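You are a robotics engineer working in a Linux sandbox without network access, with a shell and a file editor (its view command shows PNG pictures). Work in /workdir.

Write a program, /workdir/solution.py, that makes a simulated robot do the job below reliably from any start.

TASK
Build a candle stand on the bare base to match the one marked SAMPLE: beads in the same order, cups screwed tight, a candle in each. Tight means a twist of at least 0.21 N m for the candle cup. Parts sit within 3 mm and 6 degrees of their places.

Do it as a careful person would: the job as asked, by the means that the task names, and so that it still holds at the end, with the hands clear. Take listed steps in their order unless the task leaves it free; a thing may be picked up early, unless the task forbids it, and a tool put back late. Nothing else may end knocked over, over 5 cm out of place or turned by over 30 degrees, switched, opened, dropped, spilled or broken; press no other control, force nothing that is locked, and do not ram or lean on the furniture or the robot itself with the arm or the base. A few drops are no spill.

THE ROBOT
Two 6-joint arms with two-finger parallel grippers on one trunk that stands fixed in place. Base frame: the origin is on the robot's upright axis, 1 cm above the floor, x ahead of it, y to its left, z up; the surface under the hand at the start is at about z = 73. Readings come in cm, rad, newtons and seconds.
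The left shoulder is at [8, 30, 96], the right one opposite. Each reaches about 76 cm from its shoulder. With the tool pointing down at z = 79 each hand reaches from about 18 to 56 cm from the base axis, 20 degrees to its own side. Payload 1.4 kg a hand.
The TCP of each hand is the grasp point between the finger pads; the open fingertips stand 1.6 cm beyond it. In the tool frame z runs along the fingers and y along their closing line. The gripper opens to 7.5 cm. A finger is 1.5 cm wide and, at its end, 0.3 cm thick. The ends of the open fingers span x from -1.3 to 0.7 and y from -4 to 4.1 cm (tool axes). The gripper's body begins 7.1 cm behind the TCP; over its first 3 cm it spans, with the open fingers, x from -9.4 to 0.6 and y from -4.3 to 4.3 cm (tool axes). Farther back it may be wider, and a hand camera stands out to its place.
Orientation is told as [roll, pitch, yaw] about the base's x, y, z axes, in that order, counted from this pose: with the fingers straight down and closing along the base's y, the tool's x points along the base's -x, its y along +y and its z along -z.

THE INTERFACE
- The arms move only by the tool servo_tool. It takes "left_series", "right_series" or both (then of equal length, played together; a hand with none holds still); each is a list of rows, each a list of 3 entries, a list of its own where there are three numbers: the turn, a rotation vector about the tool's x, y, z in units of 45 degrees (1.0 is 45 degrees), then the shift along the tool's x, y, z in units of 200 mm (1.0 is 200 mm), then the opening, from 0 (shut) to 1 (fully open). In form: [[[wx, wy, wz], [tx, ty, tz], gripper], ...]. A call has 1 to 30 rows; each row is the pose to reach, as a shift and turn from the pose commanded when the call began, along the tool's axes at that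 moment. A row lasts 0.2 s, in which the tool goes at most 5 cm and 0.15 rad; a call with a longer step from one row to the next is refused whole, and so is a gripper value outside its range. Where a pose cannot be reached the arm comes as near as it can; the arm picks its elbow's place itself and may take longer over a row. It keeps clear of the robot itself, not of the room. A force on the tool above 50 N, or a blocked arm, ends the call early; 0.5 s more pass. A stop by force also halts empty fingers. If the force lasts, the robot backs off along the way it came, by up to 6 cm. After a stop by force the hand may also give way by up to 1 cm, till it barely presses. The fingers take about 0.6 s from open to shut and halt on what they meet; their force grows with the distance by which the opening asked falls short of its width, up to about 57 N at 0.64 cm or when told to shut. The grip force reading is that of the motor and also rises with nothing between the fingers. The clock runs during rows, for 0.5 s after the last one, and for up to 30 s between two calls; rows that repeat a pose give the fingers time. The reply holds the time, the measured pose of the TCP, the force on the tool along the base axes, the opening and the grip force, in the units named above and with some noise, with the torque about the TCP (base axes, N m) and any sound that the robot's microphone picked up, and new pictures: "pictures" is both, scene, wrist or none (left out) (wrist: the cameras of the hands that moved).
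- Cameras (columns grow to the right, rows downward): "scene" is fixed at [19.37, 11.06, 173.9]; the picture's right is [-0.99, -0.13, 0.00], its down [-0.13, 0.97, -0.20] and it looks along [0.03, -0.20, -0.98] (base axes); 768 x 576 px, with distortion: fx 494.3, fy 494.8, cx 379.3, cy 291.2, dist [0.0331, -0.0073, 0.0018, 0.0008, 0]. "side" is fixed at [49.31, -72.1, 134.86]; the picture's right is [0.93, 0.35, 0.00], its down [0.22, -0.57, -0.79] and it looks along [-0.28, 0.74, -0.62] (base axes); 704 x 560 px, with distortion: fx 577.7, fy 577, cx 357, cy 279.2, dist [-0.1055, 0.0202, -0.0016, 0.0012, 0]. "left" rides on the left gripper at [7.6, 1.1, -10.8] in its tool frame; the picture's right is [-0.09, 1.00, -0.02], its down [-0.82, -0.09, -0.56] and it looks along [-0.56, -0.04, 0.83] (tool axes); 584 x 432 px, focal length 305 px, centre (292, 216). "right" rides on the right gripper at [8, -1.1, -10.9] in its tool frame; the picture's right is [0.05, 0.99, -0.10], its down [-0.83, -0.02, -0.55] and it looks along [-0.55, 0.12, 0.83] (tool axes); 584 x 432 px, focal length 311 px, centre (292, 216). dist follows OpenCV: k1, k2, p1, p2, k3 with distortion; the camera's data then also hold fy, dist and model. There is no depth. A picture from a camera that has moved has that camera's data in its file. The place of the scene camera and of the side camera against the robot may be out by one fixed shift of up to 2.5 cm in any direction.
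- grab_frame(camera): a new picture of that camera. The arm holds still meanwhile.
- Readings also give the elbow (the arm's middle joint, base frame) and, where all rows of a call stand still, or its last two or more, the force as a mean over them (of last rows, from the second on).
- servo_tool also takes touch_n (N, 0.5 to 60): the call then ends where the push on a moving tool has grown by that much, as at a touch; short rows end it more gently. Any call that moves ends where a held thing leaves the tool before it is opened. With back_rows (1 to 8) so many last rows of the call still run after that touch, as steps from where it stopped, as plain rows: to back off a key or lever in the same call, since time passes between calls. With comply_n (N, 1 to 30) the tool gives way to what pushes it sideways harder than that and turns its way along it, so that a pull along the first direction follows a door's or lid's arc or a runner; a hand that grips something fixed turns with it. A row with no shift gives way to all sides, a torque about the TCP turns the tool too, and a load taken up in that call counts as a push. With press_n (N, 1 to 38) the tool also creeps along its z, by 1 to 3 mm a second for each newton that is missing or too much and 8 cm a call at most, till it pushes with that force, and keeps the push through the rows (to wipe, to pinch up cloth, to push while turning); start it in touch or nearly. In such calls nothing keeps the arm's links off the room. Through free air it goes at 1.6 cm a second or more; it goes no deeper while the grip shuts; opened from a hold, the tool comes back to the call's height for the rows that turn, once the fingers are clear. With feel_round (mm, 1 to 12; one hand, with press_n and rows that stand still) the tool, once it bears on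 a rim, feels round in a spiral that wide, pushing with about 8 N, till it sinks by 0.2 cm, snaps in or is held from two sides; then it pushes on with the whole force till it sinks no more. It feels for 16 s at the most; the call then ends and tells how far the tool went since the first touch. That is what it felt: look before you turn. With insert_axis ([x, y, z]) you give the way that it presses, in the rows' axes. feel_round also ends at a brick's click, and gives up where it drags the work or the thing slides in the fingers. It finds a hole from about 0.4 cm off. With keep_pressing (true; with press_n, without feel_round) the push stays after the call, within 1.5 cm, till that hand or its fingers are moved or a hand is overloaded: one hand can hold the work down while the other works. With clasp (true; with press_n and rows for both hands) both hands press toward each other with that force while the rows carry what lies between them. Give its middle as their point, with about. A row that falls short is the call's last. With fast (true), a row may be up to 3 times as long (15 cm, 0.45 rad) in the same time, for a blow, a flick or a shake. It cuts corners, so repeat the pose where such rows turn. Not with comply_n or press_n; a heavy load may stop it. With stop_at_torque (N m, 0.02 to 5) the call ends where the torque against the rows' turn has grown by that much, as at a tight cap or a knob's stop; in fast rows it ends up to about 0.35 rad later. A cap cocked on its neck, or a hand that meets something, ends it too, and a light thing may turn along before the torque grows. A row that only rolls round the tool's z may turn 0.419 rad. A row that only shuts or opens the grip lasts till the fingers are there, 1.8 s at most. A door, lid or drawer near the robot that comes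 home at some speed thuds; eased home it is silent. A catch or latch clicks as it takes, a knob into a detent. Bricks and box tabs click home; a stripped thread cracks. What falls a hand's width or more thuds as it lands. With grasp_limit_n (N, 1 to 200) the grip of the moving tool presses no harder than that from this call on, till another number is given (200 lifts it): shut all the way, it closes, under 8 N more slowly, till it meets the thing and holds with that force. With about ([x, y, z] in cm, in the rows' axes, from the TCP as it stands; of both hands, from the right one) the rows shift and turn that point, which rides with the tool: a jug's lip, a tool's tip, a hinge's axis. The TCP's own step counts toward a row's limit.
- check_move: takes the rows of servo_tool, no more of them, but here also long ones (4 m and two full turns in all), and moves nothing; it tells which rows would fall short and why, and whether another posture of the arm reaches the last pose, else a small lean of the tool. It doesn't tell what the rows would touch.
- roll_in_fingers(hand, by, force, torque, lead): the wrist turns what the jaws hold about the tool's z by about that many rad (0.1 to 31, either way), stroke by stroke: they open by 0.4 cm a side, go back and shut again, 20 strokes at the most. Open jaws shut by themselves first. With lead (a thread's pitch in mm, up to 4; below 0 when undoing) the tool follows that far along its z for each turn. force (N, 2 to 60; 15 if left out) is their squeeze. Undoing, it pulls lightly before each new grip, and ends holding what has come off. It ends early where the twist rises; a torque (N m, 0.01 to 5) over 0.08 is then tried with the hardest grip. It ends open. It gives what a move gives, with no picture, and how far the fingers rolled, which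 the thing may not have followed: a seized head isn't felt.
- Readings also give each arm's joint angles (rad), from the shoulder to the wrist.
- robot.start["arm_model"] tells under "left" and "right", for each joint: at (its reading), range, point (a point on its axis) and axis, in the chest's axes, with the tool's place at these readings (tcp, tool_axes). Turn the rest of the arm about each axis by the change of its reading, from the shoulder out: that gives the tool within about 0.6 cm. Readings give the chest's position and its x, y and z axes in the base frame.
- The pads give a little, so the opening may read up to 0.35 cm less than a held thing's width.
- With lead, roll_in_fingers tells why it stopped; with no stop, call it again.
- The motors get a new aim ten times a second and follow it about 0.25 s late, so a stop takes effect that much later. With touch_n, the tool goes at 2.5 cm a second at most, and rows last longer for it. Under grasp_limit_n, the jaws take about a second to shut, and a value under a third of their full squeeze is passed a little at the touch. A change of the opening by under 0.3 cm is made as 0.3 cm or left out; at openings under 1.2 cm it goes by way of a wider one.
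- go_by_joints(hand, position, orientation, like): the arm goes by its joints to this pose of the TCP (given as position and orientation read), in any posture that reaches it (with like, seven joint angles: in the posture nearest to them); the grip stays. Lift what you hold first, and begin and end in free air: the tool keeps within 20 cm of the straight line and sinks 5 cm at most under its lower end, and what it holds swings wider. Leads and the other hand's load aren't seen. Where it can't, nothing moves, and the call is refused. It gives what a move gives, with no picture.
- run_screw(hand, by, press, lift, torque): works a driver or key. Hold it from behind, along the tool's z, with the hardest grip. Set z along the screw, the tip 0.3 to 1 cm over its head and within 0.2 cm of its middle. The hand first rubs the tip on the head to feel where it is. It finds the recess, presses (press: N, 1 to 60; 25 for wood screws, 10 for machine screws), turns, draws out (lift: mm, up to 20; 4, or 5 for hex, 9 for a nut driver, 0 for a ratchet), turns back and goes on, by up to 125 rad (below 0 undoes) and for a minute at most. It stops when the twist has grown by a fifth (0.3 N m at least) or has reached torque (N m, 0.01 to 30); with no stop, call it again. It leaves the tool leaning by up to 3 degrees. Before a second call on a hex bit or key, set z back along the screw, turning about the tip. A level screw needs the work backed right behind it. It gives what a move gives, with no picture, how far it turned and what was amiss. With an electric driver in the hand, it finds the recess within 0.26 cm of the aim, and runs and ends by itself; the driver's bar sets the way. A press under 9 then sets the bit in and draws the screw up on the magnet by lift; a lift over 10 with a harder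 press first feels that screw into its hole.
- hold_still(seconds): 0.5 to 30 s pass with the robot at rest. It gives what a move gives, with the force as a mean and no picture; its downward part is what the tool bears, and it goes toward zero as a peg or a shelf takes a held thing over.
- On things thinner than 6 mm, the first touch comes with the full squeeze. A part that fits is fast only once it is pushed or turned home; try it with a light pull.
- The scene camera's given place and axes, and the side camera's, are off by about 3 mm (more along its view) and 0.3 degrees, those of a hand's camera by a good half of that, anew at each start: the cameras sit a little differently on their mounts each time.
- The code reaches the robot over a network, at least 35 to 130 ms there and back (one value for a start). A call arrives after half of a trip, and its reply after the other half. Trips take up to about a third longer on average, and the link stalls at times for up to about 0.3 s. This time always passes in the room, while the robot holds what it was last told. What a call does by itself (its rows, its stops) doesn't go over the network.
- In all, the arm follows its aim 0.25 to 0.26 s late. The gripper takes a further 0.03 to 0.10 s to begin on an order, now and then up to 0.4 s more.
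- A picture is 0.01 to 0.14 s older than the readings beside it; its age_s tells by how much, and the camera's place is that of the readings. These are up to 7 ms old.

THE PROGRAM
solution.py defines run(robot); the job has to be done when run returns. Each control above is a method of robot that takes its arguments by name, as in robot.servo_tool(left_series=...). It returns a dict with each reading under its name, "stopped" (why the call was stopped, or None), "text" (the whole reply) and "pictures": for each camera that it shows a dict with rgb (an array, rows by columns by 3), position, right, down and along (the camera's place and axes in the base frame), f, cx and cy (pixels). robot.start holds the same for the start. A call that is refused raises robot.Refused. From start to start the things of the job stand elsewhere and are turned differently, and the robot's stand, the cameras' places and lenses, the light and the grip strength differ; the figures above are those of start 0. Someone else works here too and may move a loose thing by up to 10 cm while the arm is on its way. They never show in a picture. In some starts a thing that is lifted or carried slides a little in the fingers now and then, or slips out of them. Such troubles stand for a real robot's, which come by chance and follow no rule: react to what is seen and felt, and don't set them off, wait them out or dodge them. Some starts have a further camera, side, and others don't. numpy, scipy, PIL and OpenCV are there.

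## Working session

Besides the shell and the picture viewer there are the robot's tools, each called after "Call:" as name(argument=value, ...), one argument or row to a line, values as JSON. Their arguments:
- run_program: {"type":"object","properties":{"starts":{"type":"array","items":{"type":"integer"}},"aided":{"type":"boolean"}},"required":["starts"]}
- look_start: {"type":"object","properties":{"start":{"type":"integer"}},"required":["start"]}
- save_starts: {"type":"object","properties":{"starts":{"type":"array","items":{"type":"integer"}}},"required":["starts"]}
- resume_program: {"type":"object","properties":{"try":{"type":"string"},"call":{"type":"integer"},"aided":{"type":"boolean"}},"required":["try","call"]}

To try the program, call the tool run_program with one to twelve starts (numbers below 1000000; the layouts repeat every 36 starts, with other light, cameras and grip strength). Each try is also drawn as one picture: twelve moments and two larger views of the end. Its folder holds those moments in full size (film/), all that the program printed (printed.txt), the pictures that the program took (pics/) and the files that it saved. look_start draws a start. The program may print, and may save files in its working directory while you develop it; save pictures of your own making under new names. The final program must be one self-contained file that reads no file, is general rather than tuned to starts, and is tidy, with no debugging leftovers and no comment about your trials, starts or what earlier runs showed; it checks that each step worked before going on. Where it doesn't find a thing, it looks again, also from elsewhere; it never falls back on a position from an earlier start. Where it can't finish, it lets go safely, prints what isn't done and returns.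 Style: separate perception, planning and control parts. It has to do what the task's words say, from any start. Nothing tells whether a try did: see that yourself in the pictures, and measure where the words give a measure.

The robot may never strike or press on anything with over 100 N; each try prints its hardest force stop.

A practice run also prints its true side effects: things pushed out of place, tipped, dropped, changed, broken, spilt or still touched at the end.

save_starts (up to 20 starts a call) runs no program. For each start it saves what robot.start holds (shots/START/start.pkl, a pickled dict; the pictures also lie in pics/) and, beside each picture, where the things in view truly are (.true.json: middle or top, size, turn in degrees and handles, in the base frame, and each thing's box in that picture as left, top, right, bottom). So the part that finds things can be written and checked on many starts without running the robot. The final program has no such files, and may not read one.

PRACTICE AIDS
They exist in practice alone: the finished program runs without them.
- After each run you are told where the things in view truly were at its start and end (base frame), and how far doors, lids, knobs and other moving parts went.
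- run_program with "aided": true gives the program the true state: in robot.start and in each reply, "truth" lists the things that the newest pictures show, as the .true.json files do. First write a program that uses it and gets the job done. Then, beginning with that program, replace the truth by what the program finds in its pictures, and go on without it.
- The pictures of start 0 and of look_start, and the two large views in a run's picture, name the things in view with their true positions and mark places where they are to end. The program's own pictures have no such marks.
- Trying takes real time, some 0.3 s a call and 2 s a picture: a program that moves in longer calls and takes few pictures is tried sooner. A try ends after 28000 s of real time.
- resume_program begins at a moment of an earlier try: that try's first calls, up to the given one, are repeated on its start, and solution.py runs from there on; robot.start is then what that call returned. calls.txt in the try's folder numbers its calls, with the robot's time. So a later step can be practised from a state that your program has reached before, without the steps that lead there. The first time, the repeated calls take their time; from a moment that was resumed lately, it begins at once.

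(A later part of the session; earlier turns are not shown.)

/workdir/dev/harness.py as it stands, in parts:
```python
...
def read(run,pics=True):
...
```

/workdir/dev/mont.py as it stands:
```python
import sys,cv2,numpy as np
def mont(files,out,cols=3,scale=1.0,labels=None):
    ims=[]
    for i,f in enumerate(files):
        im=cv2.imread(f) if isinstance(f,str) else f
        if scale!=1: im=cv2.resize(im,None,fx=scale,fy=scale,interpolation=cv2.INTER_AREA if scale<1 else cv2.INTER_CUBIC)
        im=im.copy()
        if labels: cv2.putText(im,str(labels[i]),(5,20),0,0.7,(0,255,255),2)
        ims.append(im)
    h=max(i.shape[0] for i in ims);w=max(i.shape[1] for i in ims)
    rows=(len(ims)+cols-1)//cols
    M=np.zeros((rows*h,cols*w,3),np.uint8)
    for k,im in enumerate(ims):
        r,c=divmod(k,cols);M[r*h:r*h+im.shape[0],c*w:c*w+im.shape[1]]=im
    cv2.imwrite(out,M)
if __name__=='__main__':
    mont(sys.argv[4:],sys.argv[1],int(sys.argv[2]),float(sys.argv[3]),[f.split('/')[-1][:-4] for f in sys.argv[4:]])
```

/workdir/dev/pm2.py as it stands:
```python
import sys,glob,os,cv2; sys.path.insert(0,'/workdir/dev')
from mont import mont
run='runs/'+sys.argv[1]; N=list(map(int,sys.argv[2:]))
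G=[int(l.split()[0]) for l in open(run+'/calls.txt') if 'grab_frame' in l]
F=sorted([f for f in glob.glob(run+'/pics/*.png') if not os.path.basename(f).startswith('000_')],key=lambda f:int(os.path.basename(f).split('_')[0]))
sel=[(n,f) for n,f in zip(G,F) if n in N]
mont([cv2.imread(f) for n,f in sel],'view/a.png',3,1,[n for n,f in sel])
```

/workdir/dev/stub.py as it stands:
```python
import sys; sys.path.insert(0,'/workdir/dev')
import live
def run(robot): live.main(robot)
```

```bash
cd /workdir && cat src/e_planning.py src/f_motion.py
```

```text
# ======================================================================================
# Planning
# ======================================================================================

BUILD_REACH = 47.0  # how far from its shoulder a hand takes a part with the fingers straight down
ROD_REACH = (46.0, 43.0, 46.0)  # the same for the work on each rod
NEAREST = 17.0
LONGEST_PASS = 6.6  # how far a bead can be led down a rod before the rod's tip nears the gripper's body

# height of the grip on the part, and how far beyond the TCP that point lies between the pads
GRIP_POINTS = {"crystal": (1.06, 0.75), "pearl": (1.06, 0.75), "metal": (1.06, 0.75),
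               "cup": (1.8, 0.35), "candle": (4.5, 0.4), "base": (ROD_TIPS[1] - 2.2, 0.4)}
SQUEEZES = {"crystal": 25, "pearl": 25, "metal": 25, "cup": 30, "candle": 30}  # N


@functools.lru_cache(maxsize=8)
def finger_balls(opening):
    """Points (x, y, z, radius 0) on the fingers, in the tool frame."""
    profile = ((1.6, -0.6), (0.6, -1.2), (-0.4, -2.0), (-1.5, -3.0), (-2.6, -4.0), (-4.3, -6.5), (-5.4, -10.0))
    return np.array([(x, side * (opening / 2 + y), z, 0.0) for z, back in profile
                     for x in np.linspace(back, 0.55, int(2.6 - 0.7 * back))
                     for y in (0.0, 0.3 + 0.38 * (1.6 - z)) for side in (-1, 1)])


def body_balls(mount):
    """Balls (x, y, z, radius) round the gripper's body, its camera and the wrist, in the tool frame."""
    balls = [(x, y, -7.6, 2.0) for x in (-0.8, -3.2, -5.6, -8.0) for y in (-3.4, 0.0, 3.4)]
    balls += [(-9.4, y, -6.0, 0.9) for y in (-3.4, 3.4)]
    balls += [(-4.4, 0.0, z, 3.6) for z in (-11.0, -14.0, -17.0)] + [(x, 0.0, -12.4, 1.0) for x in (1.0, 3.0, 5.0)]
    return np.array(balls + [np.r_[mount.to_world([x, 0.0, -1.2]), 1.55] for x in (-0.9, 0.9)])


def load_balls(kind, scale):
    """Balls round a carried thing, in its own frame."""
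    if kind == "base":
        return scale * np.array([(x, y, 0.8, 0.8) for x in np.linspace(-11, 11, 12) for y in np.linspace(-3.3, 3.3, 4)])
    shape = SHAPES[kind]
    rim = shape.radius * heading(np.arange(8) * np.pi / 4)
    return scale * np.array([(x, y, z, 0.0) for x, y, _ in rim for z in (0.0, shape.height)])


def gap_to_posts(balls, posts):
    """The least distance between any ball and any post."""
    near = np.all((posts[:, :2] > balls[:, :2].min(0) - 9) & (posts[:, :2] < balls[:, :2].max(0) + 9), axis=1)
    if not near.any():
        return 9.0
    beside = cdist(balls[:, :2], posts[near, :2]) - posts[near, 2]
    above = balls[:, 2:3] - posts[near, 3]
    gaps = np.hypot(np.maximum(beside, 0), np.maximum(above, 0)) + np.minimum(np.maximum(beside, above), 0)
    return np.min(gaps - balls[:, 3:])


@dataclass
class Load:
    """What a hand holds, and its pose in the tool frame."""
    kind: str
    pose: Pose

    def laid(self, scale, tilt):
        """A stand-in for the load that stands upright just when the load rests at that tilt."""
        if not tilt:
            return self
        lie = Lying(SHAPES[self.kind], 0.0, tilt).pose
        return Load(self.kind, self.pose @ Pose(lie.R, scale * lie.p).inverse())


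class ArmPlanner:
    """Chooses poses and routes for one arm. Poses are true ones unless they are called told."""

    def __init__(self, hand, scene, mount):
        self.hand, self.scene = hand, scene
        self.chain = scene.calibration.chains[hand]
        self.body, self.eye = body_balls(mount), mount.p
        self.outward = 1 if hand == "left" else -1
        self.rest = self.polar(30, 24, 99)

    def told(self, pose):
        return self.scene.calibration.told_pose(self.hand, pose)

    def distance(self, points):
        return norm(np.asarray(points)[..., :2] - self.chain.shoulder[:2])

    def azimuth(self, point):
        return bearing(np.asarray(point)[:2] - self.chain.shoulder[:2])

    def polar(self, azimuth, distance, height, lean=0, yaw=0):
        """A pose told from the shoulder; its angles are degrees away from the other arm."""
        azimuth, yaw = self.outward * DEG * np.array([azimuth, azimuth + yaw])
        place = self.chain.shoulder * [1, 1, 0] + distance * heading(azimuth) + height * UP
        return Pose(attitude(yaw, lean * DEG, azimuth), place)

    def reaches(self, pose, rise=0.0, slack=0.7):
        """Whether the arm gets to the pose, and to that much above it, with some reach to spare."""
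        if self.chain.inverse(pose)[1] < -2.5:
            return False
        told = self.told(pose)
        return (self.chain.reaches(told, slack) and self.chain.reaches(told.shifted(rise * UP), 0.7 * slack)
                and self.gap_to_trunk(told) > 0.8 and self.sees_past_shelf(pose))

    def gap_to_trunk(self, told):
        """How far the hand stays from the arm's own foot and from the shelf that it stands on."""
        balls = np.vstack([self.body, finger_balls(6.0)])
        points = told.to_world(balls[:, :3])
        shelf = np.max((points - self.chain.shelf)[:, ::2], axis=1)
        return np.min(np.minimum(shelf, self.distance(points) - 7.0) - balls[:, 3])

    def sees_past_shelf(self, pose):
        """Whether the hand's camera has the fingertips in view at this pose."""
        eye, tips = pose.to_world([self.eye, [2.0, 0.0, 1.6]]) - self.chain.shelf
        return tips[2] > 0 or eye[0] * tips[2] < tips[0] * eye[2] or eye[0] > 0

    def drawn_in(self, pose, slack=0.7, margin=0.06):
        """The pose, brought toward the shoulder as far as the arm needs."""
        inward = -heading(self.azimuth(pose.p))
        for pull in np.arange(0, 15, 0.25):
            if self.chain.reaches(pose.shifted(pull * inward), slack, margin):
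                return pose.shifted(pull * inward)
        return self.chain.forward(self.chain.within_limits(self.chain.inverse(pose)[0], margin + 0.02))[0]

    def hover(self, grasp, rise):
        """A pose that far above a grasp. Near the end of its reach the hand leans out to get there."""
        axis = heading(self.azimuth(grasp.p) - np.pi / 2)
        for lean in range(0, 19, 2):
            pose = Pose(turn(lean * DEG * axis) @ grasp.R, grasp.p + rise * UP)
            if self.chain.reaches(self.told(pose), 0.5, 0.06):
                return pose
        return self.drawn_in(pose)

    def swing(self, start, goal, step=3.5):
        """Poses, a row apart, along an arc about the shoulder."""
        axis = self.chain.shoulder * [1, 1, 0]
        ends = []
        for pose in (start, goal):
            back = turn(-self.azimuth(pose.p) * UP)
            ends.append(np.r_[self.azimuth(pose.p), turn_vector(back @ pose.R @ TOOL_DOWN), back @ (pose.p - axis)])
        change = ends[1] - ends[0]
        length = np.hypot(change[0] * max(ends[0][4], ends[1][4]), norm(change[4:]))
        count = int(max(length / step, (abs(change[0]) + norm(change[1:4])) / 0.125)) + 1
        return [Pose(turn(v[0] * UP), axis) @ Pose(turn(v[1:4]) @ TOOL_DOWN, v[4:])
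                for v in np.linspace(*ends, count + 1)[1:]]

    def clearance(self, poses, opening, posts, load=None):
        """The least room that the arm and its load have at these poses."""
        on_tool = [self.body, finger_balls(opening)]
        if load:
            balls = load_balls(load.kind, self.scene.scale)
            on_tool.append(np.c_[load.pose.to_world(balls[:, :3]), balls[:, 3]])
        on_tool, least = np.vstack(on_tool), 9.0
        for pose in poses:
            joints = self.chain.forward(self.chain.inverse(pose)[0])[2]
            links = np.vstack([np.linspace(joints[2], joints[3], 7), joints[4]])
            balls = np.vstack([np.c_[pose.to_world(on_tool[:, :3]), on_tool[:, 3]], np.c_[links, np.full(8, 4.0)]])
            over_table = np.min((balls[:, 2] - balls[:, 3])[:len(self.body)]) - self.scene.table
            least = min(least, gap_to_posts(balls, posts), over_table + 0.4)
        return least

    def route(self, start, goal, opening, load=None):
        """The two ends of the lowest swing from over the start to over the goal that is clear."""
        posts, rated = self.scene.posts(), []
        for height in np.arange(min(start.p[2], goal.p[2], self.scene.table + 27), self.scene.table + 28, 1.5):
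            ends = [self.drawn_in(pose.shifted(max(height - pose.p[2], 0) * UP)) for pose in (start, goal)]
            rated.append((self.clearance([ends[0]] + self.swing(*ends, step=2.0), opening, posts, load), ends))
            if rated[-1][0] > 1.8:
                break
        return max(rated, key=lambda pair: pair[0])[1]

    def outlook(self, point, height=20.0):
        """A pose from which the camera has a point of the table well in view."""
        azimuth = self.azimuth(point)
        for lean, short in ((0, 5), (0, 9), (10, 12), (18, 16), (18, 22), (18, 30)):
            distance = max(self.distance(point) - short, 20)
            pose = self.polar(self.outward * azimuth / DEG, distance, self.scene.table + height, lean)
            if self.reaches(pose, rise=1.0):
                break
        return pose

    def grip_pose(self, kind, foot, yaw, lean, stretch=0.0):
        """With stretch (0 to 1), the grip moves out to the very ends of the fingers."""
        height, depth = GRIP_POINTS[kind]
        if stretch:
            depth += stretch * (1.4 + 0.35 * SHAPES[kind].radius - depth)
        axes = attitude(yaw, lean)
        return Pose(axes, foot + self.scene.scale * height * UP - axes @ [-0.1, 0.0, depth])

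    def grasps(self, kind, foot, opening, posts, leans, stretch=0.0):
        """Poses from which an upright thing can be taken, the best first."""
        rated = []
        for lean in leans:
            for yaw in np.arange(-105, 106, 15) if lean < 15 else np.arange(-50, 51, 10):
                pose = self.grip_pose(kind, foot, self.azimuth(foot) + yaw * DEG, lean * DEG, stretch)
                if self.reaches(pose, 2.0, 0.25 if stretch else 0.7):
                    room = self.clearance([pose, pose.shifted(2.5 * UP)], opening, posts)
                    if room > 0.25:
                        eyes = pose.to_world(self.eye) + np.outer((0, 7), UP)
                        hidden = sum(not in_plain_sight(eye, foot, GRIP_POINTS[kind][0], posts) for eye in eyes)
                        rated.append((abs(lean) / 10 + abs(yaw) / 100 + hidden - 3 * min(room, 1.2), room, pose))
            if any(room > 0.9 for _, room, _ in rated):
                break
        return [pose for _, _, pose in sorted(rated, key=lambda entry: entry[0])]

    def lying_grasps(self, part, posts, righting):
        """Poses from which a lying part can be taken across its axis, the best first.

        For righting it by some degrees, the hand leans one way so that the turn leaves it leaning the other.
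        """
        scene, (height, depth) = self.scene, GRIP_POINTS[part.kind]
        point = scene.pose_of(part).to_world(scene.scale * height * UP)
        point[2] = max(point[2], scene.table + 1.35)
        opening, rated = opening_for(part.kind, scene.scale), []
        if righting:
            choices = [(0, -share * righting) for share in (0.39, 0.34, 0.3, 0.26)]
            choices += [(180, share * righting) for share in (0.61, 0.57, 0.52, 0.48)]
        else:
            slants = (0, 25, -25) if part.kind in BEAD_TINTS else (0,)
            choices = [(end + slant, lean) for lean in (0, 15, 30, 45) for slant in slants for end in (0, 180)]
        for yaw, lean in choices:
            axes = attitude(part.spot.yaw + yaw * DEG, lean * DEG)
            pose = Pose(axes, point - axes @ [-0.1, 0.0, max(depth, 0.55)])
            if self.reaches(pose, 2.0):
                if (room := self.clearance([pose, pose.shifted(2.5 * UP)], opening, posts)) > 0.3:
                    rated.append((len(rated) / 10 - min(room, 0.8), pose))
        return [pose for _, pose in sorted(rated, key=lambda pair: pair[0])]

    def placings(self, load, foot, yaws):
        """Tool poses, by the yaw from the azimuth in degrees, that stand the load upright on foot.

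        The load is tipped where the hand would otherwise come lower than its foot.
        """
        heights = load.pose.to_local(self.body[:, :3])[:, 2] - self.body[:, 3]
        tip = np.clip(-heights.min() / 12, 0.0, 1.0)
        up = turn([0.0, -np.sign(self.body[np.argmin(heights), 0]) * np.arcsin(tip), 0.0]) @ load.pose.R[:, 2]
        foot = foot + 0.8 * tip * SHAPES[load.kind].radius * UP
        ahead = unit(np.cross([0.0, 1.0, 0.0], up))
        level = np.array([ahead, np.cross(up, ahead), up])
        axes = {yaw: turn((self.azimuth(foot) + yaw * DEG) * UP) @ level for yaw in yaws}
        return {yaw: Pose(R, foot - R @ load.pose.p) for yaw, R in axes.items()}

    def placing(self, load, foot, opening, posts, rise=2.0):
        """The best tool pose that stands the load upright on foot, or None."""
        rated = []
        for yaw, pose in self.placings(load, foot, np.arange(-105, 106, 15)).items():
            if self.reaches(pose, rise):
                if (room := self.clearance([pose, pose.shifted(rise * UP)], opening, posts)) > 0.25:
                    rated.append((min(room, 1.8) - abs(yaw) / 200, pose))
        return max(rated, key=lambda pair: pair[0], default=(0, None))[1]

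    def _room_on_rod(self, load, rod, yaws):
        """The hand's room at each yaw while it sets the load on a rod; below 0 if out of reach."""
        scene = self.scene
        level = ROD_BEADS[rod] if load.kind == "cup" else len(scene.stacks[rod])
        mouth, seat = scene.on_stand(scene.base, [mouth_of(rod, level), seat_of(rod, level)])
        way, posts = min(mouth[2] - seat[2], LONGEST_PASS), scene.posts([rod])
        posts = posts[posts[:, 3] > scene.table + 1.1 * PLATE[2]]
        opening, rooms = opening_for(load.kind, scene.scale), []
        for pose in self.placings(load, mouth, yaws).values():
            q, seated = self.chain.inverse(self.told(pose))[0], pose.shifted(-way * UP)
            lowest = self.chain.forward(q + 38 * self.chain.give(q))[0] if load.kind == "cup" else seated
            within = self.reaches(pose, 0.5 if load.kind == "cup" else 2.5, 0.4) and self.gap_to_trunk(lowest) > 1.0
            rooms.append(self.clearance([pose, seated], opening, posts) if within else -9.0)
        return np.array(rooms)

    def stacking_yaw(self, load, rod):
        yaws = np.arange(-90, 91, 15)
        return yaws[np.argmax(np.minimum(self._room_on_rod(load, rod, yaws), 2.0) - np.abs(yaws) / 100)]

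    def stroke_range(self, load, rod):
        """The first and last yaw of the longest turn that the hand can give a cup."""
        yaws = np.arange(100, -101, -10)
        runs = ndimage.label(self._room_on_rod(load, rod, yaws) > 1.0)[0]
        longest = yaws[runs == 1 + np.argmax(np.bincount(runs, minlength=2)[1:])]
        return (longest[0], longest[-1]) if len(longest) > 4 else None


def opening_for(kind, scale):
    """The opening at which the fingers pass round a thing."""
    return 3.0 if kind == "base" else 2 * scale * SHAPES[kind].radius + 1.9


def plan_grasp(planner, part, leans=(0,), stretch=0.0):
    scene = planner.scene
    if part.lying:
        return None
    return next(iter(planner.grasps(part.kind, scene.foot(part.spot), opening_for(part.kind, scene.scale),
                                    scene.posts([part]), leans, stretch)), None)


def free_places(builder, helper, part, keep_off=None):
    """Points on the bare table where the builder can take a part from above, the best first."""
    scene = builder.scene
    cells, room = scene.map.cells[::4, ::4].reshape(-1, 2), scene.room[::4, ::4].ravel()
    usable = (room > 3.0) & (builder.distance(cells) < BUILD_REACH - 1.5) & (builder.distance(cells) > NEAREST)
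    usable &= (cells[:, 0] > builder.chain.shelf[0] + 6.5) & (norm(cells - part.spot.xy) > 1.5)
    if keep_off:
        usable &= plate_distance(keep_off, cells) > 4.5
    cells, posts = cells[usable], scene.posts([part])
    space = np.min(cdist(cells, posts[:, :2]) - posts[:, 2] - 0.15 * (posts[:, 3] - scene.table), axis=1)
    cost = (norm(cells - part.spot.xy) + 1.5 * np.maximum(helper.distance(cells) - 50, 0)
            - 8 * np.minimum(space, 5.0) - 3 * np.minimum(room[usable], 6.0))
    order = np.argsort(cost)
    return [np.r_[xy, scene.table] for xy in cells[order][space[order] > 2.8]]


def ways_to_take(helpers, part, posts):
    """Yields (helper, grasp, the part as it is taken, the tilt at which it is put down), the best first."""
    if not part.lying:
        leans = (0, 10, -12, -25, 20, 28, 35, 42, 48, 52, 55, 57, 59)
        for stretch, helper, first in itertools.product((0.0, 0.25, 0.5, 0.75, 1.0), helpers, (0, 4, 6)):
            if grasp := plan_grasp(helper, part, leans[first:], stretch):
                yield helper, grasp, part, 0
        return
    alike = 180 if part.kind in BEAD_TINTS else 30 if part.tilt == 180 else 360
    for righting, helper, end in itertools.product((min(part.tilt, 90), 0), helpers, range(0, 360, alike)):
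        same = replace(part, spot=Spot(part.spot.xy, part.spot.yaw + end * DEG))
        for grasp in helper.lying_grasps(same, posts, righting)[:3]:
            yield helper, grasp, same, part.tilt - righting


@dataclass
class Fetch:
    """How a part is moved: the yaw is the one that it is taken by; the tilt is the one that it is left at."""
    hand: str
    grasp: Pose
    yaw: float
    place: np.ndarray
    tilt: int


def plan_fetch(planners, builder, part, keep_off=None):
    """How to stand a part where the builder can take it from above, or None.

    A lying part that can't be righted where it is gets laid where it can.
    """
    scene = builder.scene
    opening, posts = opening_for(part.kind, scene.scale), scene.posts([part])
    helpers = sorted(planners.values(), key=lambda each: each.distance(part.spot.xy) - 4 * (each is builder))

    def serves(helper, load, place, spare, tilt):
        placing = helper.placing(load, place, opening, posts + [0, 0, spare, 0])
        if not placing:
            return False
        rest = placing @ load.pose
        if not tilt:
            return builder.grasps(part.kind, rest.p, opening, posts, [0])
        laid = Part(part.kind, Spot(rest.p[:2], bearing(rest.R[:, 0])), tilt)
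        return any(len(each.lying_grasps(laid, posts + [0, 0, 1, 0], min(tilt, 90))) > 2 for each in helpers)

    for helper, grasp, taken, tilt in ways_to_take(helpers, part, posts):
        load = Load(part.kind, grasp.inverse() @ scene.pose_of(taken)).laid(scene.scale, tilt)
        within = (place for place in free_places(builder, helper, part, keep_off)
                  if any(map(helper.chain.reaches, helper.placings(load, place, (0, 60, -60)).values())))
        leeways = 0.9 * heading(np.arange(4) * np.pi / 2), np.zeros((1, 3))
        for leeway, place in itertools.product(leeways, itertools.islice(within, 0, 450, 3)):
            if all(serves(helper, load, near, taken.shape.radius * (tilt > 0), tilt) for near in place + leeway):
                return Fetch(helper.hand, grasp, taken.spot.yaw, place, tilt)
    return None


def rods_in_reach(planner, spot, spare=0.0):
    distances = planner.distance(planner.scene.on_stand(spot, ROD_FEET))
    return np.all((distances < np.array(ROD_REACH) - spare) & (distances > NEAREST + 4 + spare))


def base_sites(planners):
    """(builder, spot) for the places at which the base can be worked on, the best first."""
    scene = planners["left"].scene
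    rim = plate_outline().points[::4, :2]
    parts = np.array([part.spot.xy for part in scene.parts]).reshape(-1, 2)
    cells, rated = scene.map.cells[::4, ::4].reshape(-1, 2), []
    posts = scene.posts([scene.base])
    tall = posts[posts[:, 3] > scene.table + 9]

    def elbow_room(spot):
        return np.min(cdist(scene.on_stand(spot, ROD_FEET)[:, :2], tall[:, :2]) - tall[:, 2])

    for planner in planners.values():
        fetching = 1.5 * np.sum(planner.distance(parts) > BUILD_REACH)
        if rods_in_reach(planner, scene.base) and elbow_room(scene.base) > 7:
            rated.append((fetching - 100, planner, scene.base))
        for swing, xy in itertools.product(np.arange(-70, 71, 10), cells[np.abs(planner.distance(cells) - 34) < 8]):
            spot = Spot(xy, scene.base.yaw + swing * DEG)
            if not rods_in_reach(planner, spot, 1.5):
                continue
            room = scene.map.at(scene.room, xy + rim @ turn(spot.yaw * UP)[:2, :2].T).min()
            if room > 0.6 and elbow_room(spot) > 9:
                gaps = plate_distance(spot, parts)
                crowding = 25 * np.sum(gaps < 3.3) + 2 * np.sum(np.clip(5.5 - gaps, 0, 2.2))
                rated.append((fetching + crowding + 0.5 * norm(xy - scene.base.xy) + abs(swing) / 10
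                              - 4 * min(room, 3), planner, spot))
    return [entry[1:] for entry in sorted(rated, key=lambda entry: entry[0])]


def plan_base_move(planners, site):
    """(hand, grasp on the middle rod) from which a hand can set the base on the site, or None."""
    scene = planners["left"].scene
    start, end = scene.calibration.frame(scene.base), scene.calibration.frame(site)
    for lean, planner in itertools.product((0, 10, 20, 28, 35, 42, 48), planners.values()):
        for grasp in planner.grasps("base", start.p, opening_for("base", 1), scene.posts([1]), [lean]):
            if planner.reaches(end @ start.inverse() @ grasp, rise=4.0):
                return planner.hand, grasp
    return None
# ======================================================================================
# Control
# ======================================================================================


class Body:
    """The robot's controls and its latest readings. Poses are as the motors tell them."""

    MOST_ROWS = 30
    SHORTFALL = re.compile(r"row (\d+): [^:]*short by ([\d.]+) cm and ([\d.]+) rad")

    def __init__(self, robot):
        self.robot = robot
        self.reading = dict(robot.start)
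        chest = Pose(np.array(self.reading["chest axes"]).T, np.array(self.reading["chest position"]))
        self.chains = {hand: Chain(robot.start["arm_model"][hand], chest) for hand in HANDS}
        self.command = {hand: self.pose(hand) for hand in HANDS}
        self.opening = {hand: self.width(hand) for hand in HANDS}
        self.mounts = {hand: self.pose(hand).inverse() @ camera_pose(robot.start["pictures"][hand])
                       for hand in HANDS}

    def pose(self, hand):
        axes = Rotation.from_euler("xyz", self.reading[f"{hand}_orientation"]).as_matrix()
        return Pose(axes @ TOOL_DOWN, np.array(self.reading[f"{hand}_position"], float))

    def joints(self, hand):
        return np.array(self.reading[f"{hand}_joint angles"])[JOINTS]

    def width(self, hand):
        return self.reading[f"{hand}_grip_width"]

    def push(self, hand):
        """Upward force on the tool."""
        return self.reading[f"{hand}_force"][2]

    def twist(self, hand):
        """Torque on the tool about the vertical."""
        return self.reading[f"{hand}_wrist_torque"][2]

    def follow(self, hand, poses, opening=None, **options):
        """Commands one pose each 0.2 s. Returns why the robot stopped early, or None."""
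        if opening is not None:
            self.opening[hand] = opening
        jaws = float(np.clip(self.opening[hand] / FULL_OPENING, 0, 1))
        for first in range(0, len(poses), self.MOST_ROWS):
            batch = poses[first:first + self.MOST_ROWS]
            steps = [self.command[hand].inverse() @ pose for pose in batch]
            rows = [[(turn_vector(step.R) / (45 * DEG)).tolist(), (step.p / 20).tolist(), jaws]
                    for step in steps]
            reply = self.robot.servo_tool(**{f"{hand}_series": rows}, **options)
            self.reading.update(reply)
            if reply["stopped"]:
                self.command[hand] = self.pose(hand)
                return reply["stopped"]
            if shortfalls := self.SHORTFALL.findall(reply["text"]):
                row, *short = map(float, shortfalls[-1])
                asked, reached = batch[int(row) - 1], self.pose(hand)
                shares = np.minimum(short / np.maximum(asked.gap(reached), 1e-6), 1)
                self.command[hand] = Pose(asked.toward(reached, shares[1]).R, asked.toward(reached, shares[0]).p)
                return "it fell short"
            self.command[hand] = batch[-1]
        return None

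    def go_by_joints(self, hand, pose):
        angles = Rotation.from_matrix(pose.R @ TOOL_DOWN).as_euler("xyz")
        like = np.insert(self.chains[hand].inverse(pose)[0], 2, 0.0)
        reply = self.robot.go_by_joints(hand=hand, position=pose.p.tolist(), orientation=angles.tolist(),
                                        like=like.tolist())
        self.reading.update(reply)
        self.command[hand] = self.pose(hand) if reply["stopped"] else pose

    def picture(self, hand):
        return self.robot.grab_frame(camera=hand)["pictures"][hand]
```

```bash
cd /workdir && python3 dev/pm2.py 033_start236 424 430 433 435 442 444 446 && sed -n 425,446p runs/033_start236/calls.txt
```

```text
425 755.1 s servo_tool
426 757.1 s servo_tool
427 759.2 s servo_tool
428 761.2 s servo_tool
429 763.2 s servo_tool
430 763.4 s grab_frame
431 765.8 s servo_tool
432 767.8 s servo_tool
433 768.0 s grab_frame
434 769.8 s servo_tool
435 769.9 s grab_frame
436 771.1 s servo_tool
437 777.8 s servo_tool
438 778.8 s servo_tool
439 779.6 s servo_tool
440 780.9 s servo_tool
441 782.1 s servo_tool
442 782.2 s grab_frame
443 788.0 s servo_tool
444 788.1 s grab_frame
445 791.7 s servo_tool
446 791.8 s grab_frame
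```

View /workdir/view/a.png

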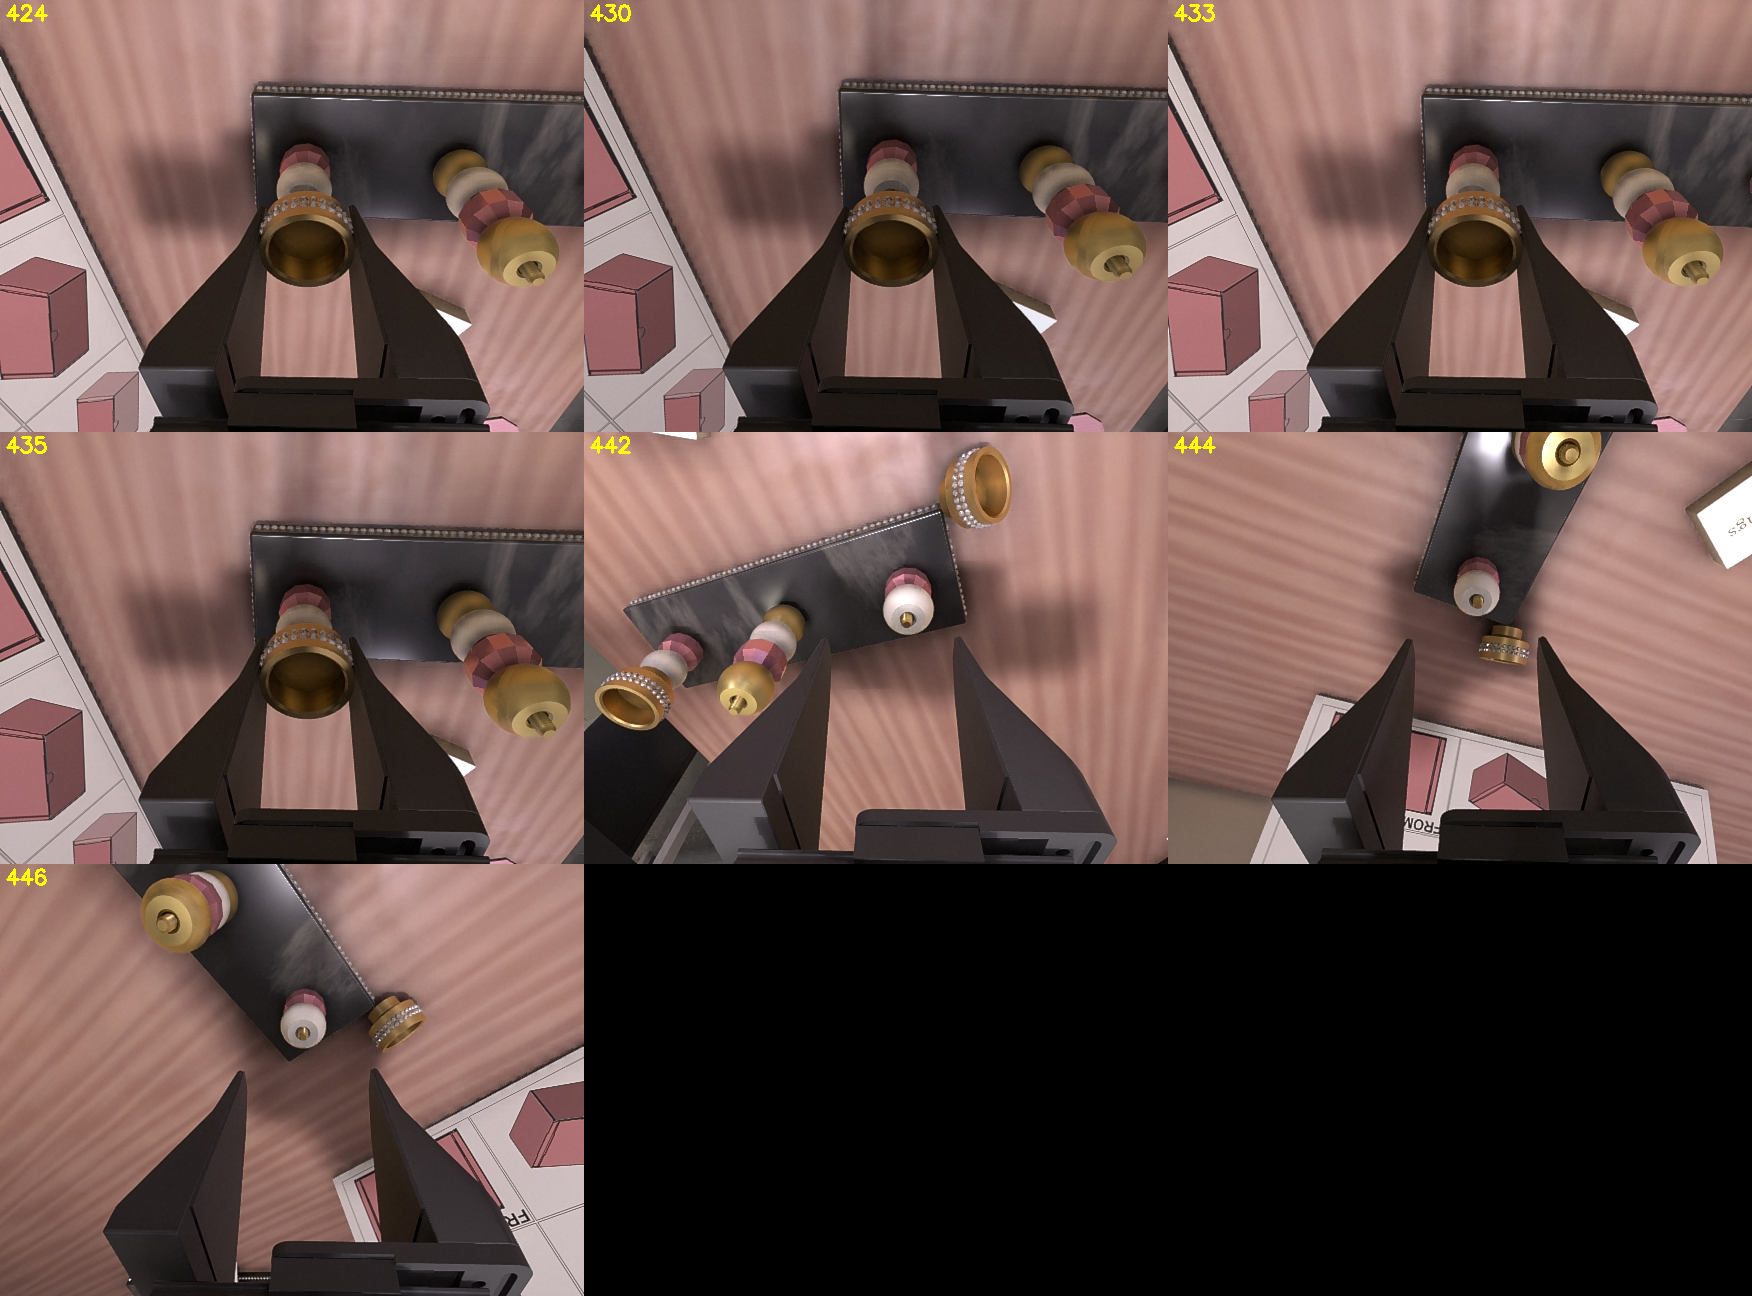

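```bash
cd /workdir && cat > dev/pulls.py <<'EOF'
import glob,re,sys
import numpy as np
rows=[]
for f in sorted(glob.glob('runs/0[23]*/out.txt')):
    L=open(f).read().split('\n')
    for i,l in enumerate(L):
        if l.startswith('  pull'):
            pull=float(l.split()[1])
            turn=[x for x in L[max(0,i-4):i] if ' cup #' in x]
            peck=[x for x in L[max(0,i-6):i] if 'peck cup' in x]
            after=[x for x in L[i+1:i+8] if 'on cup' in x]
            rows.append((pull,f.split('/')[1],turn[-1].strip() if turn else '',peck[-1].strip()[9:] if peck else '',after[0].strip() if after else ''))
P=np.array([r[0] for r in rows]); print(len(P), np.histogram(P,[-1,-.05,0,.05,.1,.15,.2,.25,.3,.35,.4,.5,.6,.8,2]))
for r in sorted(rows)[::-1][:40]: print(r)
print([r for r in rows if r[4] and float(r[4].split()[2])<0.3])
EOF
python3 dev/pulls.py | cut -c1-230
```

```text
127 (array([ 0,  0,  2, 40, 58, 21,  5,  0,  1,  0,  0,  0,  0,  0]), array([-1.  , -0.05,  0.  ,  0.05,  0.1 ,  0.15,  0.2 ,  0.25,  0.3 ,
        0.35,  0.4 ,  0.5 ,  0.6 ,  0.8 ,  2.  ]))
(0.34, '021_start77', 'cup #376 turn 200 d 1.0 dz -0.13 [1.1, -0.3, 7.2] 0.03 T 80.5 -15.0 0 [41.8, 32.2] -25.0 0', '[-0.05 -0.06  0.39] [ 0.03 -0.03  0.38]', 'on cup 0.53')
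(0.22, '026_start20', 'cup #360 turn 200 d 1.0 dz -0.15 [-0.8, -3.0, 10.3] 0.07 T 81.4 -102.0 0 [41.4, 29.1] -173.0 0', '[0.11 0.09 0.27] [0.06 0.09 0.23]', 'on cup 0.46')
(0.22, '026_start19', 'cup #365 turn 90 d 1.0 dz -0.08 [1.5, 0.9, 8.4] 0.06 T 81.0 -155.0 0 [33.7, -8.3] 28.0 0', '[0.03 0.03 0.28] [0.11 0.02 0.26]', 'on cup 0.36')
(0.22, '020_start152', 'cup #421 turn 110 d 1.0 dz -0.13 [-2.3, 0.9, 5.6] 0.02 T 80.3 -123.0 0 [43.6, 14.6] 96.0 0', '[0.03 0.   0.41] [0.07 0.06 0.41]', 'on cup 0.42')
(0.21, '033_start236', 'cup #437 turn 200 d 1.0 dz 0.01 [-3.7, -0.5, 4.7] 0.05 T 81.8 39.0 1 [43.0, 29.7] -173.0 0', '[0.03 0.07 0.54] [0.02 0.08 0.54]', 'on cup 0.05')
(0.2, '033_start236', 'cup #347 turn 200 d 1.0 dz -0.13 [-1.1, -1.5, 9.4] 0.04 T 81.4 -102.0 0 [43.2, 29.6] -173.0 0', '[ 0.06 -0.06  0.4 ] [ 0.13 -0.13  0.39]', 'on cup 0.55')
(0.18, '033_start235', 'cup #354 turn 90 d 1.0 dz -0.07 [0.2, -1.8, 11.5] 0.1 T 81.0 -162.0 0 [33.1, -8.0] 30.0 0', '[0.18 0.02 0.23] [0.18 0.1  0.21]', 'on cup 0.46')
(0.18, '026_start25', 'cup #468 turn 200 d 1.0 dz -0.09 [4.4, 0.6, 5.9] 0.03 T 81.9 104.0 0 [41.4, -10.4] -31.0 0', '[ 0.11 -0.03  0.31] [0.12 0.   0.3 ]', 'on cup 0.49')
(0.18, '026_start19', 'cup #515 turn 200 d 1.0 dz -0.13 [5.6, 3.0, 4.8] 0.06 T 81.0 78.0 0 [32.8, -10.8] 15.0 0', '[-0.02  0.05  0.37] [ 0.03 -0.03  0.34]', 'on cup 0.44')
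(0.18, '020_start93', 'cup #413 turn 200 d 1.0 dz -0.11 [-0.1, -1.3, 12.3] 0.09 T 81.3 -173.0 0 [40.0, 31.7] -172.0 0', '[-0.06 -0.01  0.46] [-0.05  0.01  0.46]', 'on cup 0.51')
(0.17, '028_start23', 'cup #466 turn 160 d 1.0 dz -0.08 [-0.2, -0.6, 6.8] 0.11 T 81.4 -42.0 0 [39.4, 6.2] -147.0 0', '[0.08 0.03 0.32] [0.1  0.09 0.3 ]', 'on cup 0.45')
(0.17, '026_start20', 'cup #448 turn 200 d 1.0 dz -0.08 [4.5, -1.3, 5.9] 0.09 T 81.4 -140.0 0 [40.6, 29.7] -178.0 0', '[-0.07 -0.04  0.62] [-0.14 -0.    0.63]', 'on cup 0.50')
(0.16, '033_start235', 'cup #498 turn 200 d 1.0 dz -0.08 [1.6, 0.7, 2.8] 0.02 T 81.0 84.0 0 [33.0, -8.0] 30.0 0', '[-0.02 -0.04  0.39] [ 0.01 -0.01  0.38]', 'on cup 0.48')
(0.16, '033_start229', 'cup #367 turn 190 d 1.0 dz -0.14 [2.3, 0.8, 4.6] 0.08 T 82.2 71.0 0 [38.1, -9.8] 175.0 0', '[ 0.07 -0.09  0.45] [ 0.01 -0.1   0.43]', 'on cup 0.47')
(0.16, '028_start34', 'cup #409 turn 150 d 1.0 dz -0.08 [-3.4, 2.1, 5.2] 0.07 T 82.0 -142.0 0 [40.8, 4.8] 64.0 0', '[0.11 0.05 0.31] [0.19 0.01 0.33]', 'on cup 0.48')
(0.16, '028_start23', 'cup #352 turn 90 d 1.0 dz -0.04 [-1.2, -0.9, 5.1] 0.12 T 81.4 -94.0 0 [40.1, 4.9] -146.0 0', '[ 0.12 -0.03  0.35] [ 0.19 -0.    0.33]', 'on cup 0.51')
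(0.16, '026_start20', 'cup #555 turn 200 d 1.0 dz -0.12 [3.1, -0.8, 6.7] 0.04 T 85.6 -170.0 0 [40.1, 29.7] -178.0 0', '[0.08 0.04 0.17] [ 0.2  -0.    0.16]', 'on cup 0.48')
(0.16, '021_start154', 'cup #603 turn 200 d 1.0 dz -0.14 [-4.3, -1.2, 4.5] 0.07 T 81.2 115.0 0 [36.7, -17.1] -176.0 0', '[ 0.1  -0.08  0.42] [ 0.08 -0.1   0.42]', 'on cup 0.49')
(0.15, '030_start68', 'cup #927 turn 200 d 1.0 dz -0.13 [-3.8, 2.7, 5.3] -0.01 T 85.2 -103.0 0 [35.0, 6.4] -163.0 0', '[-0.01 -0.01  0.48] [-0.05  0.02  0.47]', 'on cup 0.48')
(0.15, '030_start66', 'cup #653 turn 200 d 1.0 dz -0.09 [1.5, -0.5, 6.2] 0.09 T 81.7 -57.0 0 [39.7, -14.5] 179.0 0', '[ 0.14 -0.16  0.27] [ 0.15 -0.14  0.28]', 'on cup 0.54')
(0.15, '028_start35', 'cup #531 turn 130 d 1.0 dz -0.12 [-3.4, 1.5, 7.2] 0.06 T 82.6 18.0 0 [36.3, 16.9] -93.0 0', '[ 0.   -0.07  0.46] [ 0.1  -0.05  0.44]', 'on cup 0.48')
(0.15, '028_start34', 'cup #500 turn 130 d 1.0 dz -0.08 [-4.2, 1.6, 4.4] 0.1 T 82.0 -99.0 0 [40.8, 4.8] 64.0 0', '[0.08 0.09 0.36] [0.15 0.08 0.33]', 'on cup 0.49')
(0.15, '028_start32', 'cup #434 turn 40 d 1.0 dz 0.01 [2.6, -7.1, 7.2] 0.1 T 81.2 111.0 0 [35.1, 4.4] -156.0 0', '[ 0.12 -0.01  0.38] [ 0.17 -0.07  0.37]', 'on cup 0.49')
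(0.15, '028_start23', 'cup #585 turn 200 d 1.0 dz -0.16 [0.8, -1.9, 8.3] 0.11 T 85.5 73.0 0 [39.5, 6.3] -147.0 0', '[ 0.03 -0.01  0.4 ] [ 0.07 -0.01  0.38]', 'on cup 0.49')
(0.15, '026_start28', 'cup #556 turn 200 d 1.0 dz -0.16 [2.6, 0.4, 5.2] 0.11 T 85.6 -59.0 0 [41.1, -14.2] -102.0 0', '[0.06 0.03 0.44] [0.09 0.07 0.39]', 'on cup 0.44')
(0.15, '026_start27', 'cup #385 turn 90 d 1.0 dz -0.11 [0.8, -1.2, 5.6] 0.09 T 80.7 -172.0 0 [40.5, 10.3] -70.0 0', '[ 0.08 -0.1   0.37] [ 0.16 -0.03  0.4 ]', 'on cup 0.52')
(0.15, '026_start25', 'cup #567 turn 200 d 1.0 dz -0.14 [1.1, 0.3, 6.6] 0.05 T 81.9 161.0 0 [41.4, -10.4] -31.0 0', '[-0.15  0.02  0.46] [-0.17  0.03  0.46]', 'on cup 0.50')
(0.14, '033_start237', 'cup #390 turn 200 d 1.0 dz -0.10 [-0.2, -2.0, 12.7] 0.08 T 81.3 -172.0 0 [40.4, 32.0] -172.0 0', '[0.17 0.   0.33] [0.24 0.02 0.3 ]', 'on cup 0.46')
(0.14, '033_start233', 'cup #403 turn 80 d 1.0 dz -0.05 [0.1, -1.9, 10.6] 0.06 T 80.6 14.0 0 [37.3, 11.2] -48.0 0', '[ 0.02 -0.    0.46] [0.09 0.09 0.43]', 'on cup 0.48')
(0.14, '033_start229', 'cup #582 turn 200 d 1.0 dz -0.43 [1.8, 1.1, 5.3] 0.06 T 86.4 -117.0 0 [37.8, -9.9] 175.0 0', '[0.12 0.14 0.13] [0.11 0.17 0.13]', 'on cup 0.43')
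(0.14, '033_start229', 'cup #464 turn 70 d 1.0 dz -0.06 [-0.5, -0.5, 8.0] 0.09 T 82.3 171.0 0 [38.1, -9.8] 175.0 0', '[ 0.12 -0.01  0.36] [0.15 0.03 0.34]', 'on cup 0.48')
(0.14, '030_start66', 'cup #748 turn 200 d 1.0 dz -0.11 [1.2, 0.6, 6.1] 0.06 T 85.8 128.0 0 [39.6, -14.5] 179.0 0', '[ 0.06 -0.11  0.36] [ 0.09 -0.09  0.35]', 'on cup 0.50')
(0.14, '028_start32', 'cup #665 turn 170 d 1.0 dz -0.03 [3.6, -3.5, 7.9] 0.07 T 81.1 -129.0 0 [37.5, 5.2] -166.0 0', '[0.16 0.07 0.28] [0.2  0.06 0.26]', 'on cup 0.52')
(0.14, '028_start30', 'cup #465 turn 80 d 1.0 dz -0.03 [2.1, -0.6, 7.7] 0.13 T 81.7 174.0 0 [39.6, -14.3] 177.0 0', '[0.09 0.03 0.37] [0.13 0.05 0.36]', 'on cup 0.50')
(0.14, '026_start26', 'cup #402 turn 130 d 1.0 dz -0.10 [1.9, -0.4, 8.0] 0.07 T 81.7 -96.0 0 [43.3, 16.4] -89.0 0', '[0.04 0.04 0.51] [0.07 0.03 0.5 ]', 'on cup 0.49')
(0.14, '026_start22', 'cup #270 turn 100 d 1.0 dz -0.07 [1.1, -2.2, 8.0] 0.04 T 81.3 -67.0 0 [35.9, 10.3] -172.0 0', '[0.12 0.05 0.4 ] [0.14 0.1  0.41]', 'on cup 0.40')
(0.14, '020_start93', 'cup #532 turn 200 d 1.0 dz -0.06 [2.1, -1.0, 5.9] 0.09 T 81.3 56.0 0 [40.2, 31.8] -172.0 0', '[ 0.19 -0.08  0.09] [ 0.29 -0.05  0.04]', 'on cup 0.52')
(0.14, '020_start155', 'cup #335 turn 200 d 1.0 dz -0.15 [1.4, -1.6, 8.6] 0.04 T 81.8 136.0 0 [41.6, 19.6] -154.0 0', '[-0.02  0.04  0.44] [0.02 0.03 0.46]', 'on cup 0.50')
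(0.14, '020_start152', 'cup #546 turn 200 d 1.0 dz -0.07 [1.0, -1.4, 7.2] 0.13 T 84.3 -40.0 0 [43.7, 14.6] 95.0 0', '[0.05 0.05 0.45] [0.04 0.04 0.45]', 'on cup 0.41')
(0.13, '033_start235', 'cup #605 turn 190 d 1.0 dz -0.14 [2.6, -0.1, 7.5] 0.06 T 85.2 78.0 0 [33.0, -7.9] 30.0 0', '[ 0.05 -0.01  0.34] [0.1  0.01 0.31]', 'on cup 0.46')
[(0.21, '033_start236', 'cup #437 turn 200 d 1.0 dz 0.01 [-3.7, -0.5, 4.7] 0.05 T 81.8 39.0 1 [43.0, 29.7] -173.0 0', '[0.03 0.07 0.54] [0.02 0.08 0.54]', 'on cup 0.05')]
```

```bash
cd /workdir && cat dev/live.py | head -120; cat dev/build.py; cat > solution.py <<'EOF'
def run(robot):
    r = robot.grab_frame(camera="left")
    for k in ("left_position", "left_orientation", "left_force", "left_wrist_torque", "left_grip_width"):
        print(k, robot.start.get(k))
    for t in r["truth"]:
        print(t)
    for cam in ("scene", "side"):
        try:
            robot.grab_frame(camera=cam)
        except Exception as e:
            print(e)
EOF
```

```text
import sys; sys.path.insert(0,'/workdir/dev')
from harness import *
S=load('built.py')
from S import *
View.__getstate__=lambda s:{k:v for k,v in s.__dict__.items() if k not in('rgb','clear')}
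def job_for(r):
    '''a fresh job, or the checkpoint named in /workdir/dev/resume.txt'''
    if not r.start['t']: return Job(r)
    run,n,*more=[l for l in open('/workdir/dev/resume.txt') if 'start%d '%startno() in l][-1].split(); j=pickle.load(open('/workdir/runs/%s/ck%s.pkl'%(run,n),'rb')); j.body.robot=r; r.n=int(n)
    j.troubles=(Setback,r.Refused)
    for p in j.planners.values(): p.rest=p.polar(30,24,99)
    if not more: j.survey=lambda:j.__dict__.pop('survey')
    return j
def main(robot,body=None):
    r=Rec(robot); vf=open('views.pkl','wb'); prev={}
    def probe(what,*a):
        if what=='look':
            arm,v,scores=a; sc=arm.scene
            low=['%s%s %.2f'%(p.kind[:3],np.round(p.spot.xy).astype(int),s) for p,s in scores.items() if p is not sc.base and s is not None and s<.3]
            b=scores.get(sc.base)
            P('   look #%d'%r.n,'base',b if b is None else '%.2f'%b,'n',sum(s is not None for s in scores.values()),'play',v.true_tool.p-sc.calibration.true_pose(arm.hand,v.tool).p,'tb %.2f sc %.3f'%(sc.table,sc.scale),*low)
            pickle.dump(dict(n=r.n,hand=arm.hand,pose=v.pose,true_tool=v.true_tool,load=arm.load,table=sc.table,scale=sc.scale,base=sc.base,sample=sc.sample,stacks=sc.stacks,parts=sc.parts,fn=[f.name for f in traceback.extract_stack()[-5:-1]]),vf); vf.flush()
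        if what=='cup':
            w=a[1]; h=w.arm.hand; T=r.last.get('truth') or []; T=T['things'] if isinstance(T,dict) else T
            c=min([t for t in T if 'cup' in t['name']],key=lambda t:norm(w.arm.pose.p-t['centre']),default=None); b=[t for t in T if 'bare' in t['name']]
            P('   cup #%d'%r.n,a[0],'%.0f d %.1f dz %.2f'%(w.angle/DEG,w.depth,w.arm.pose.p[2]-w.start.p[2]),r.last[h+'_force'],r.last[h+'_wrist_torque'][2],*(['T',c['centre'][2],c['yaw'],c['tilt']] if c else []),*([b[0]['centre'][:2],b[0]['yaw'],b[0]['tilt']] if b else []))
        if what=='step':
            j=a[0]; j.body.robot=None; j.troubles=None; rd=j.body.reading; j.body.reading={k:v for k,v in rd.items() if k!='pictures'}
            pickle.dump(j,open('ck%d.pkl'%r.n,'wb')); j.body.robot=r; j.troubles=(Setback,r.Refused); P('step #%d'%r.n)
        if what=='survey':
            j=a[0]; sc=j.scene
            P('SURVEY #%d'%r.n,len(sc.parts),' '.join('%s%.2f'%(p.kind[:2],p.score)+(' <%d %s>'%(p.spot.yaw/DEG,p.spot.xy) if p.lying else '') for p in sc.parts),'/'.join(''.join((k or '?')[0] for k in w) for w in j.wanted),'tb %.2f sc %.3f'%(sc.table,sc.scale))
    S.probe=probe; t=time.time()
    try: (body or (lambda r:job_for(r).run()))(r)
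    except Exception: P(traceback.format_exc()[-1500:])
    P('END calls %d t %.0f real %.0f'%(r.n,r.last['t'],time.time()-t))
import sys,re; sys.path.insert(0,'/workdir/dev')
from harness import source
s=source(); open('/workdir/dev/frozen.py','w').write(s)
final=''.join(l for l in s.splitlines(True) if not l.rstrip().endswith('#DBG'))
compile(final,'final','exec'); assert not re.search(r'(?<![.\w])(log|probe)\(',final)
open('/workdir/dev/final.py','w').write(final)
open('/workdir/solution.py','w').write(final if 'final' in sys.argv else open('/workdir/dev/stub.py').read())
print(len(final.splitlines()),'lines; long:',[n+1 for n,l in enumerate(final.splitlines()) if len(l)>120])
```

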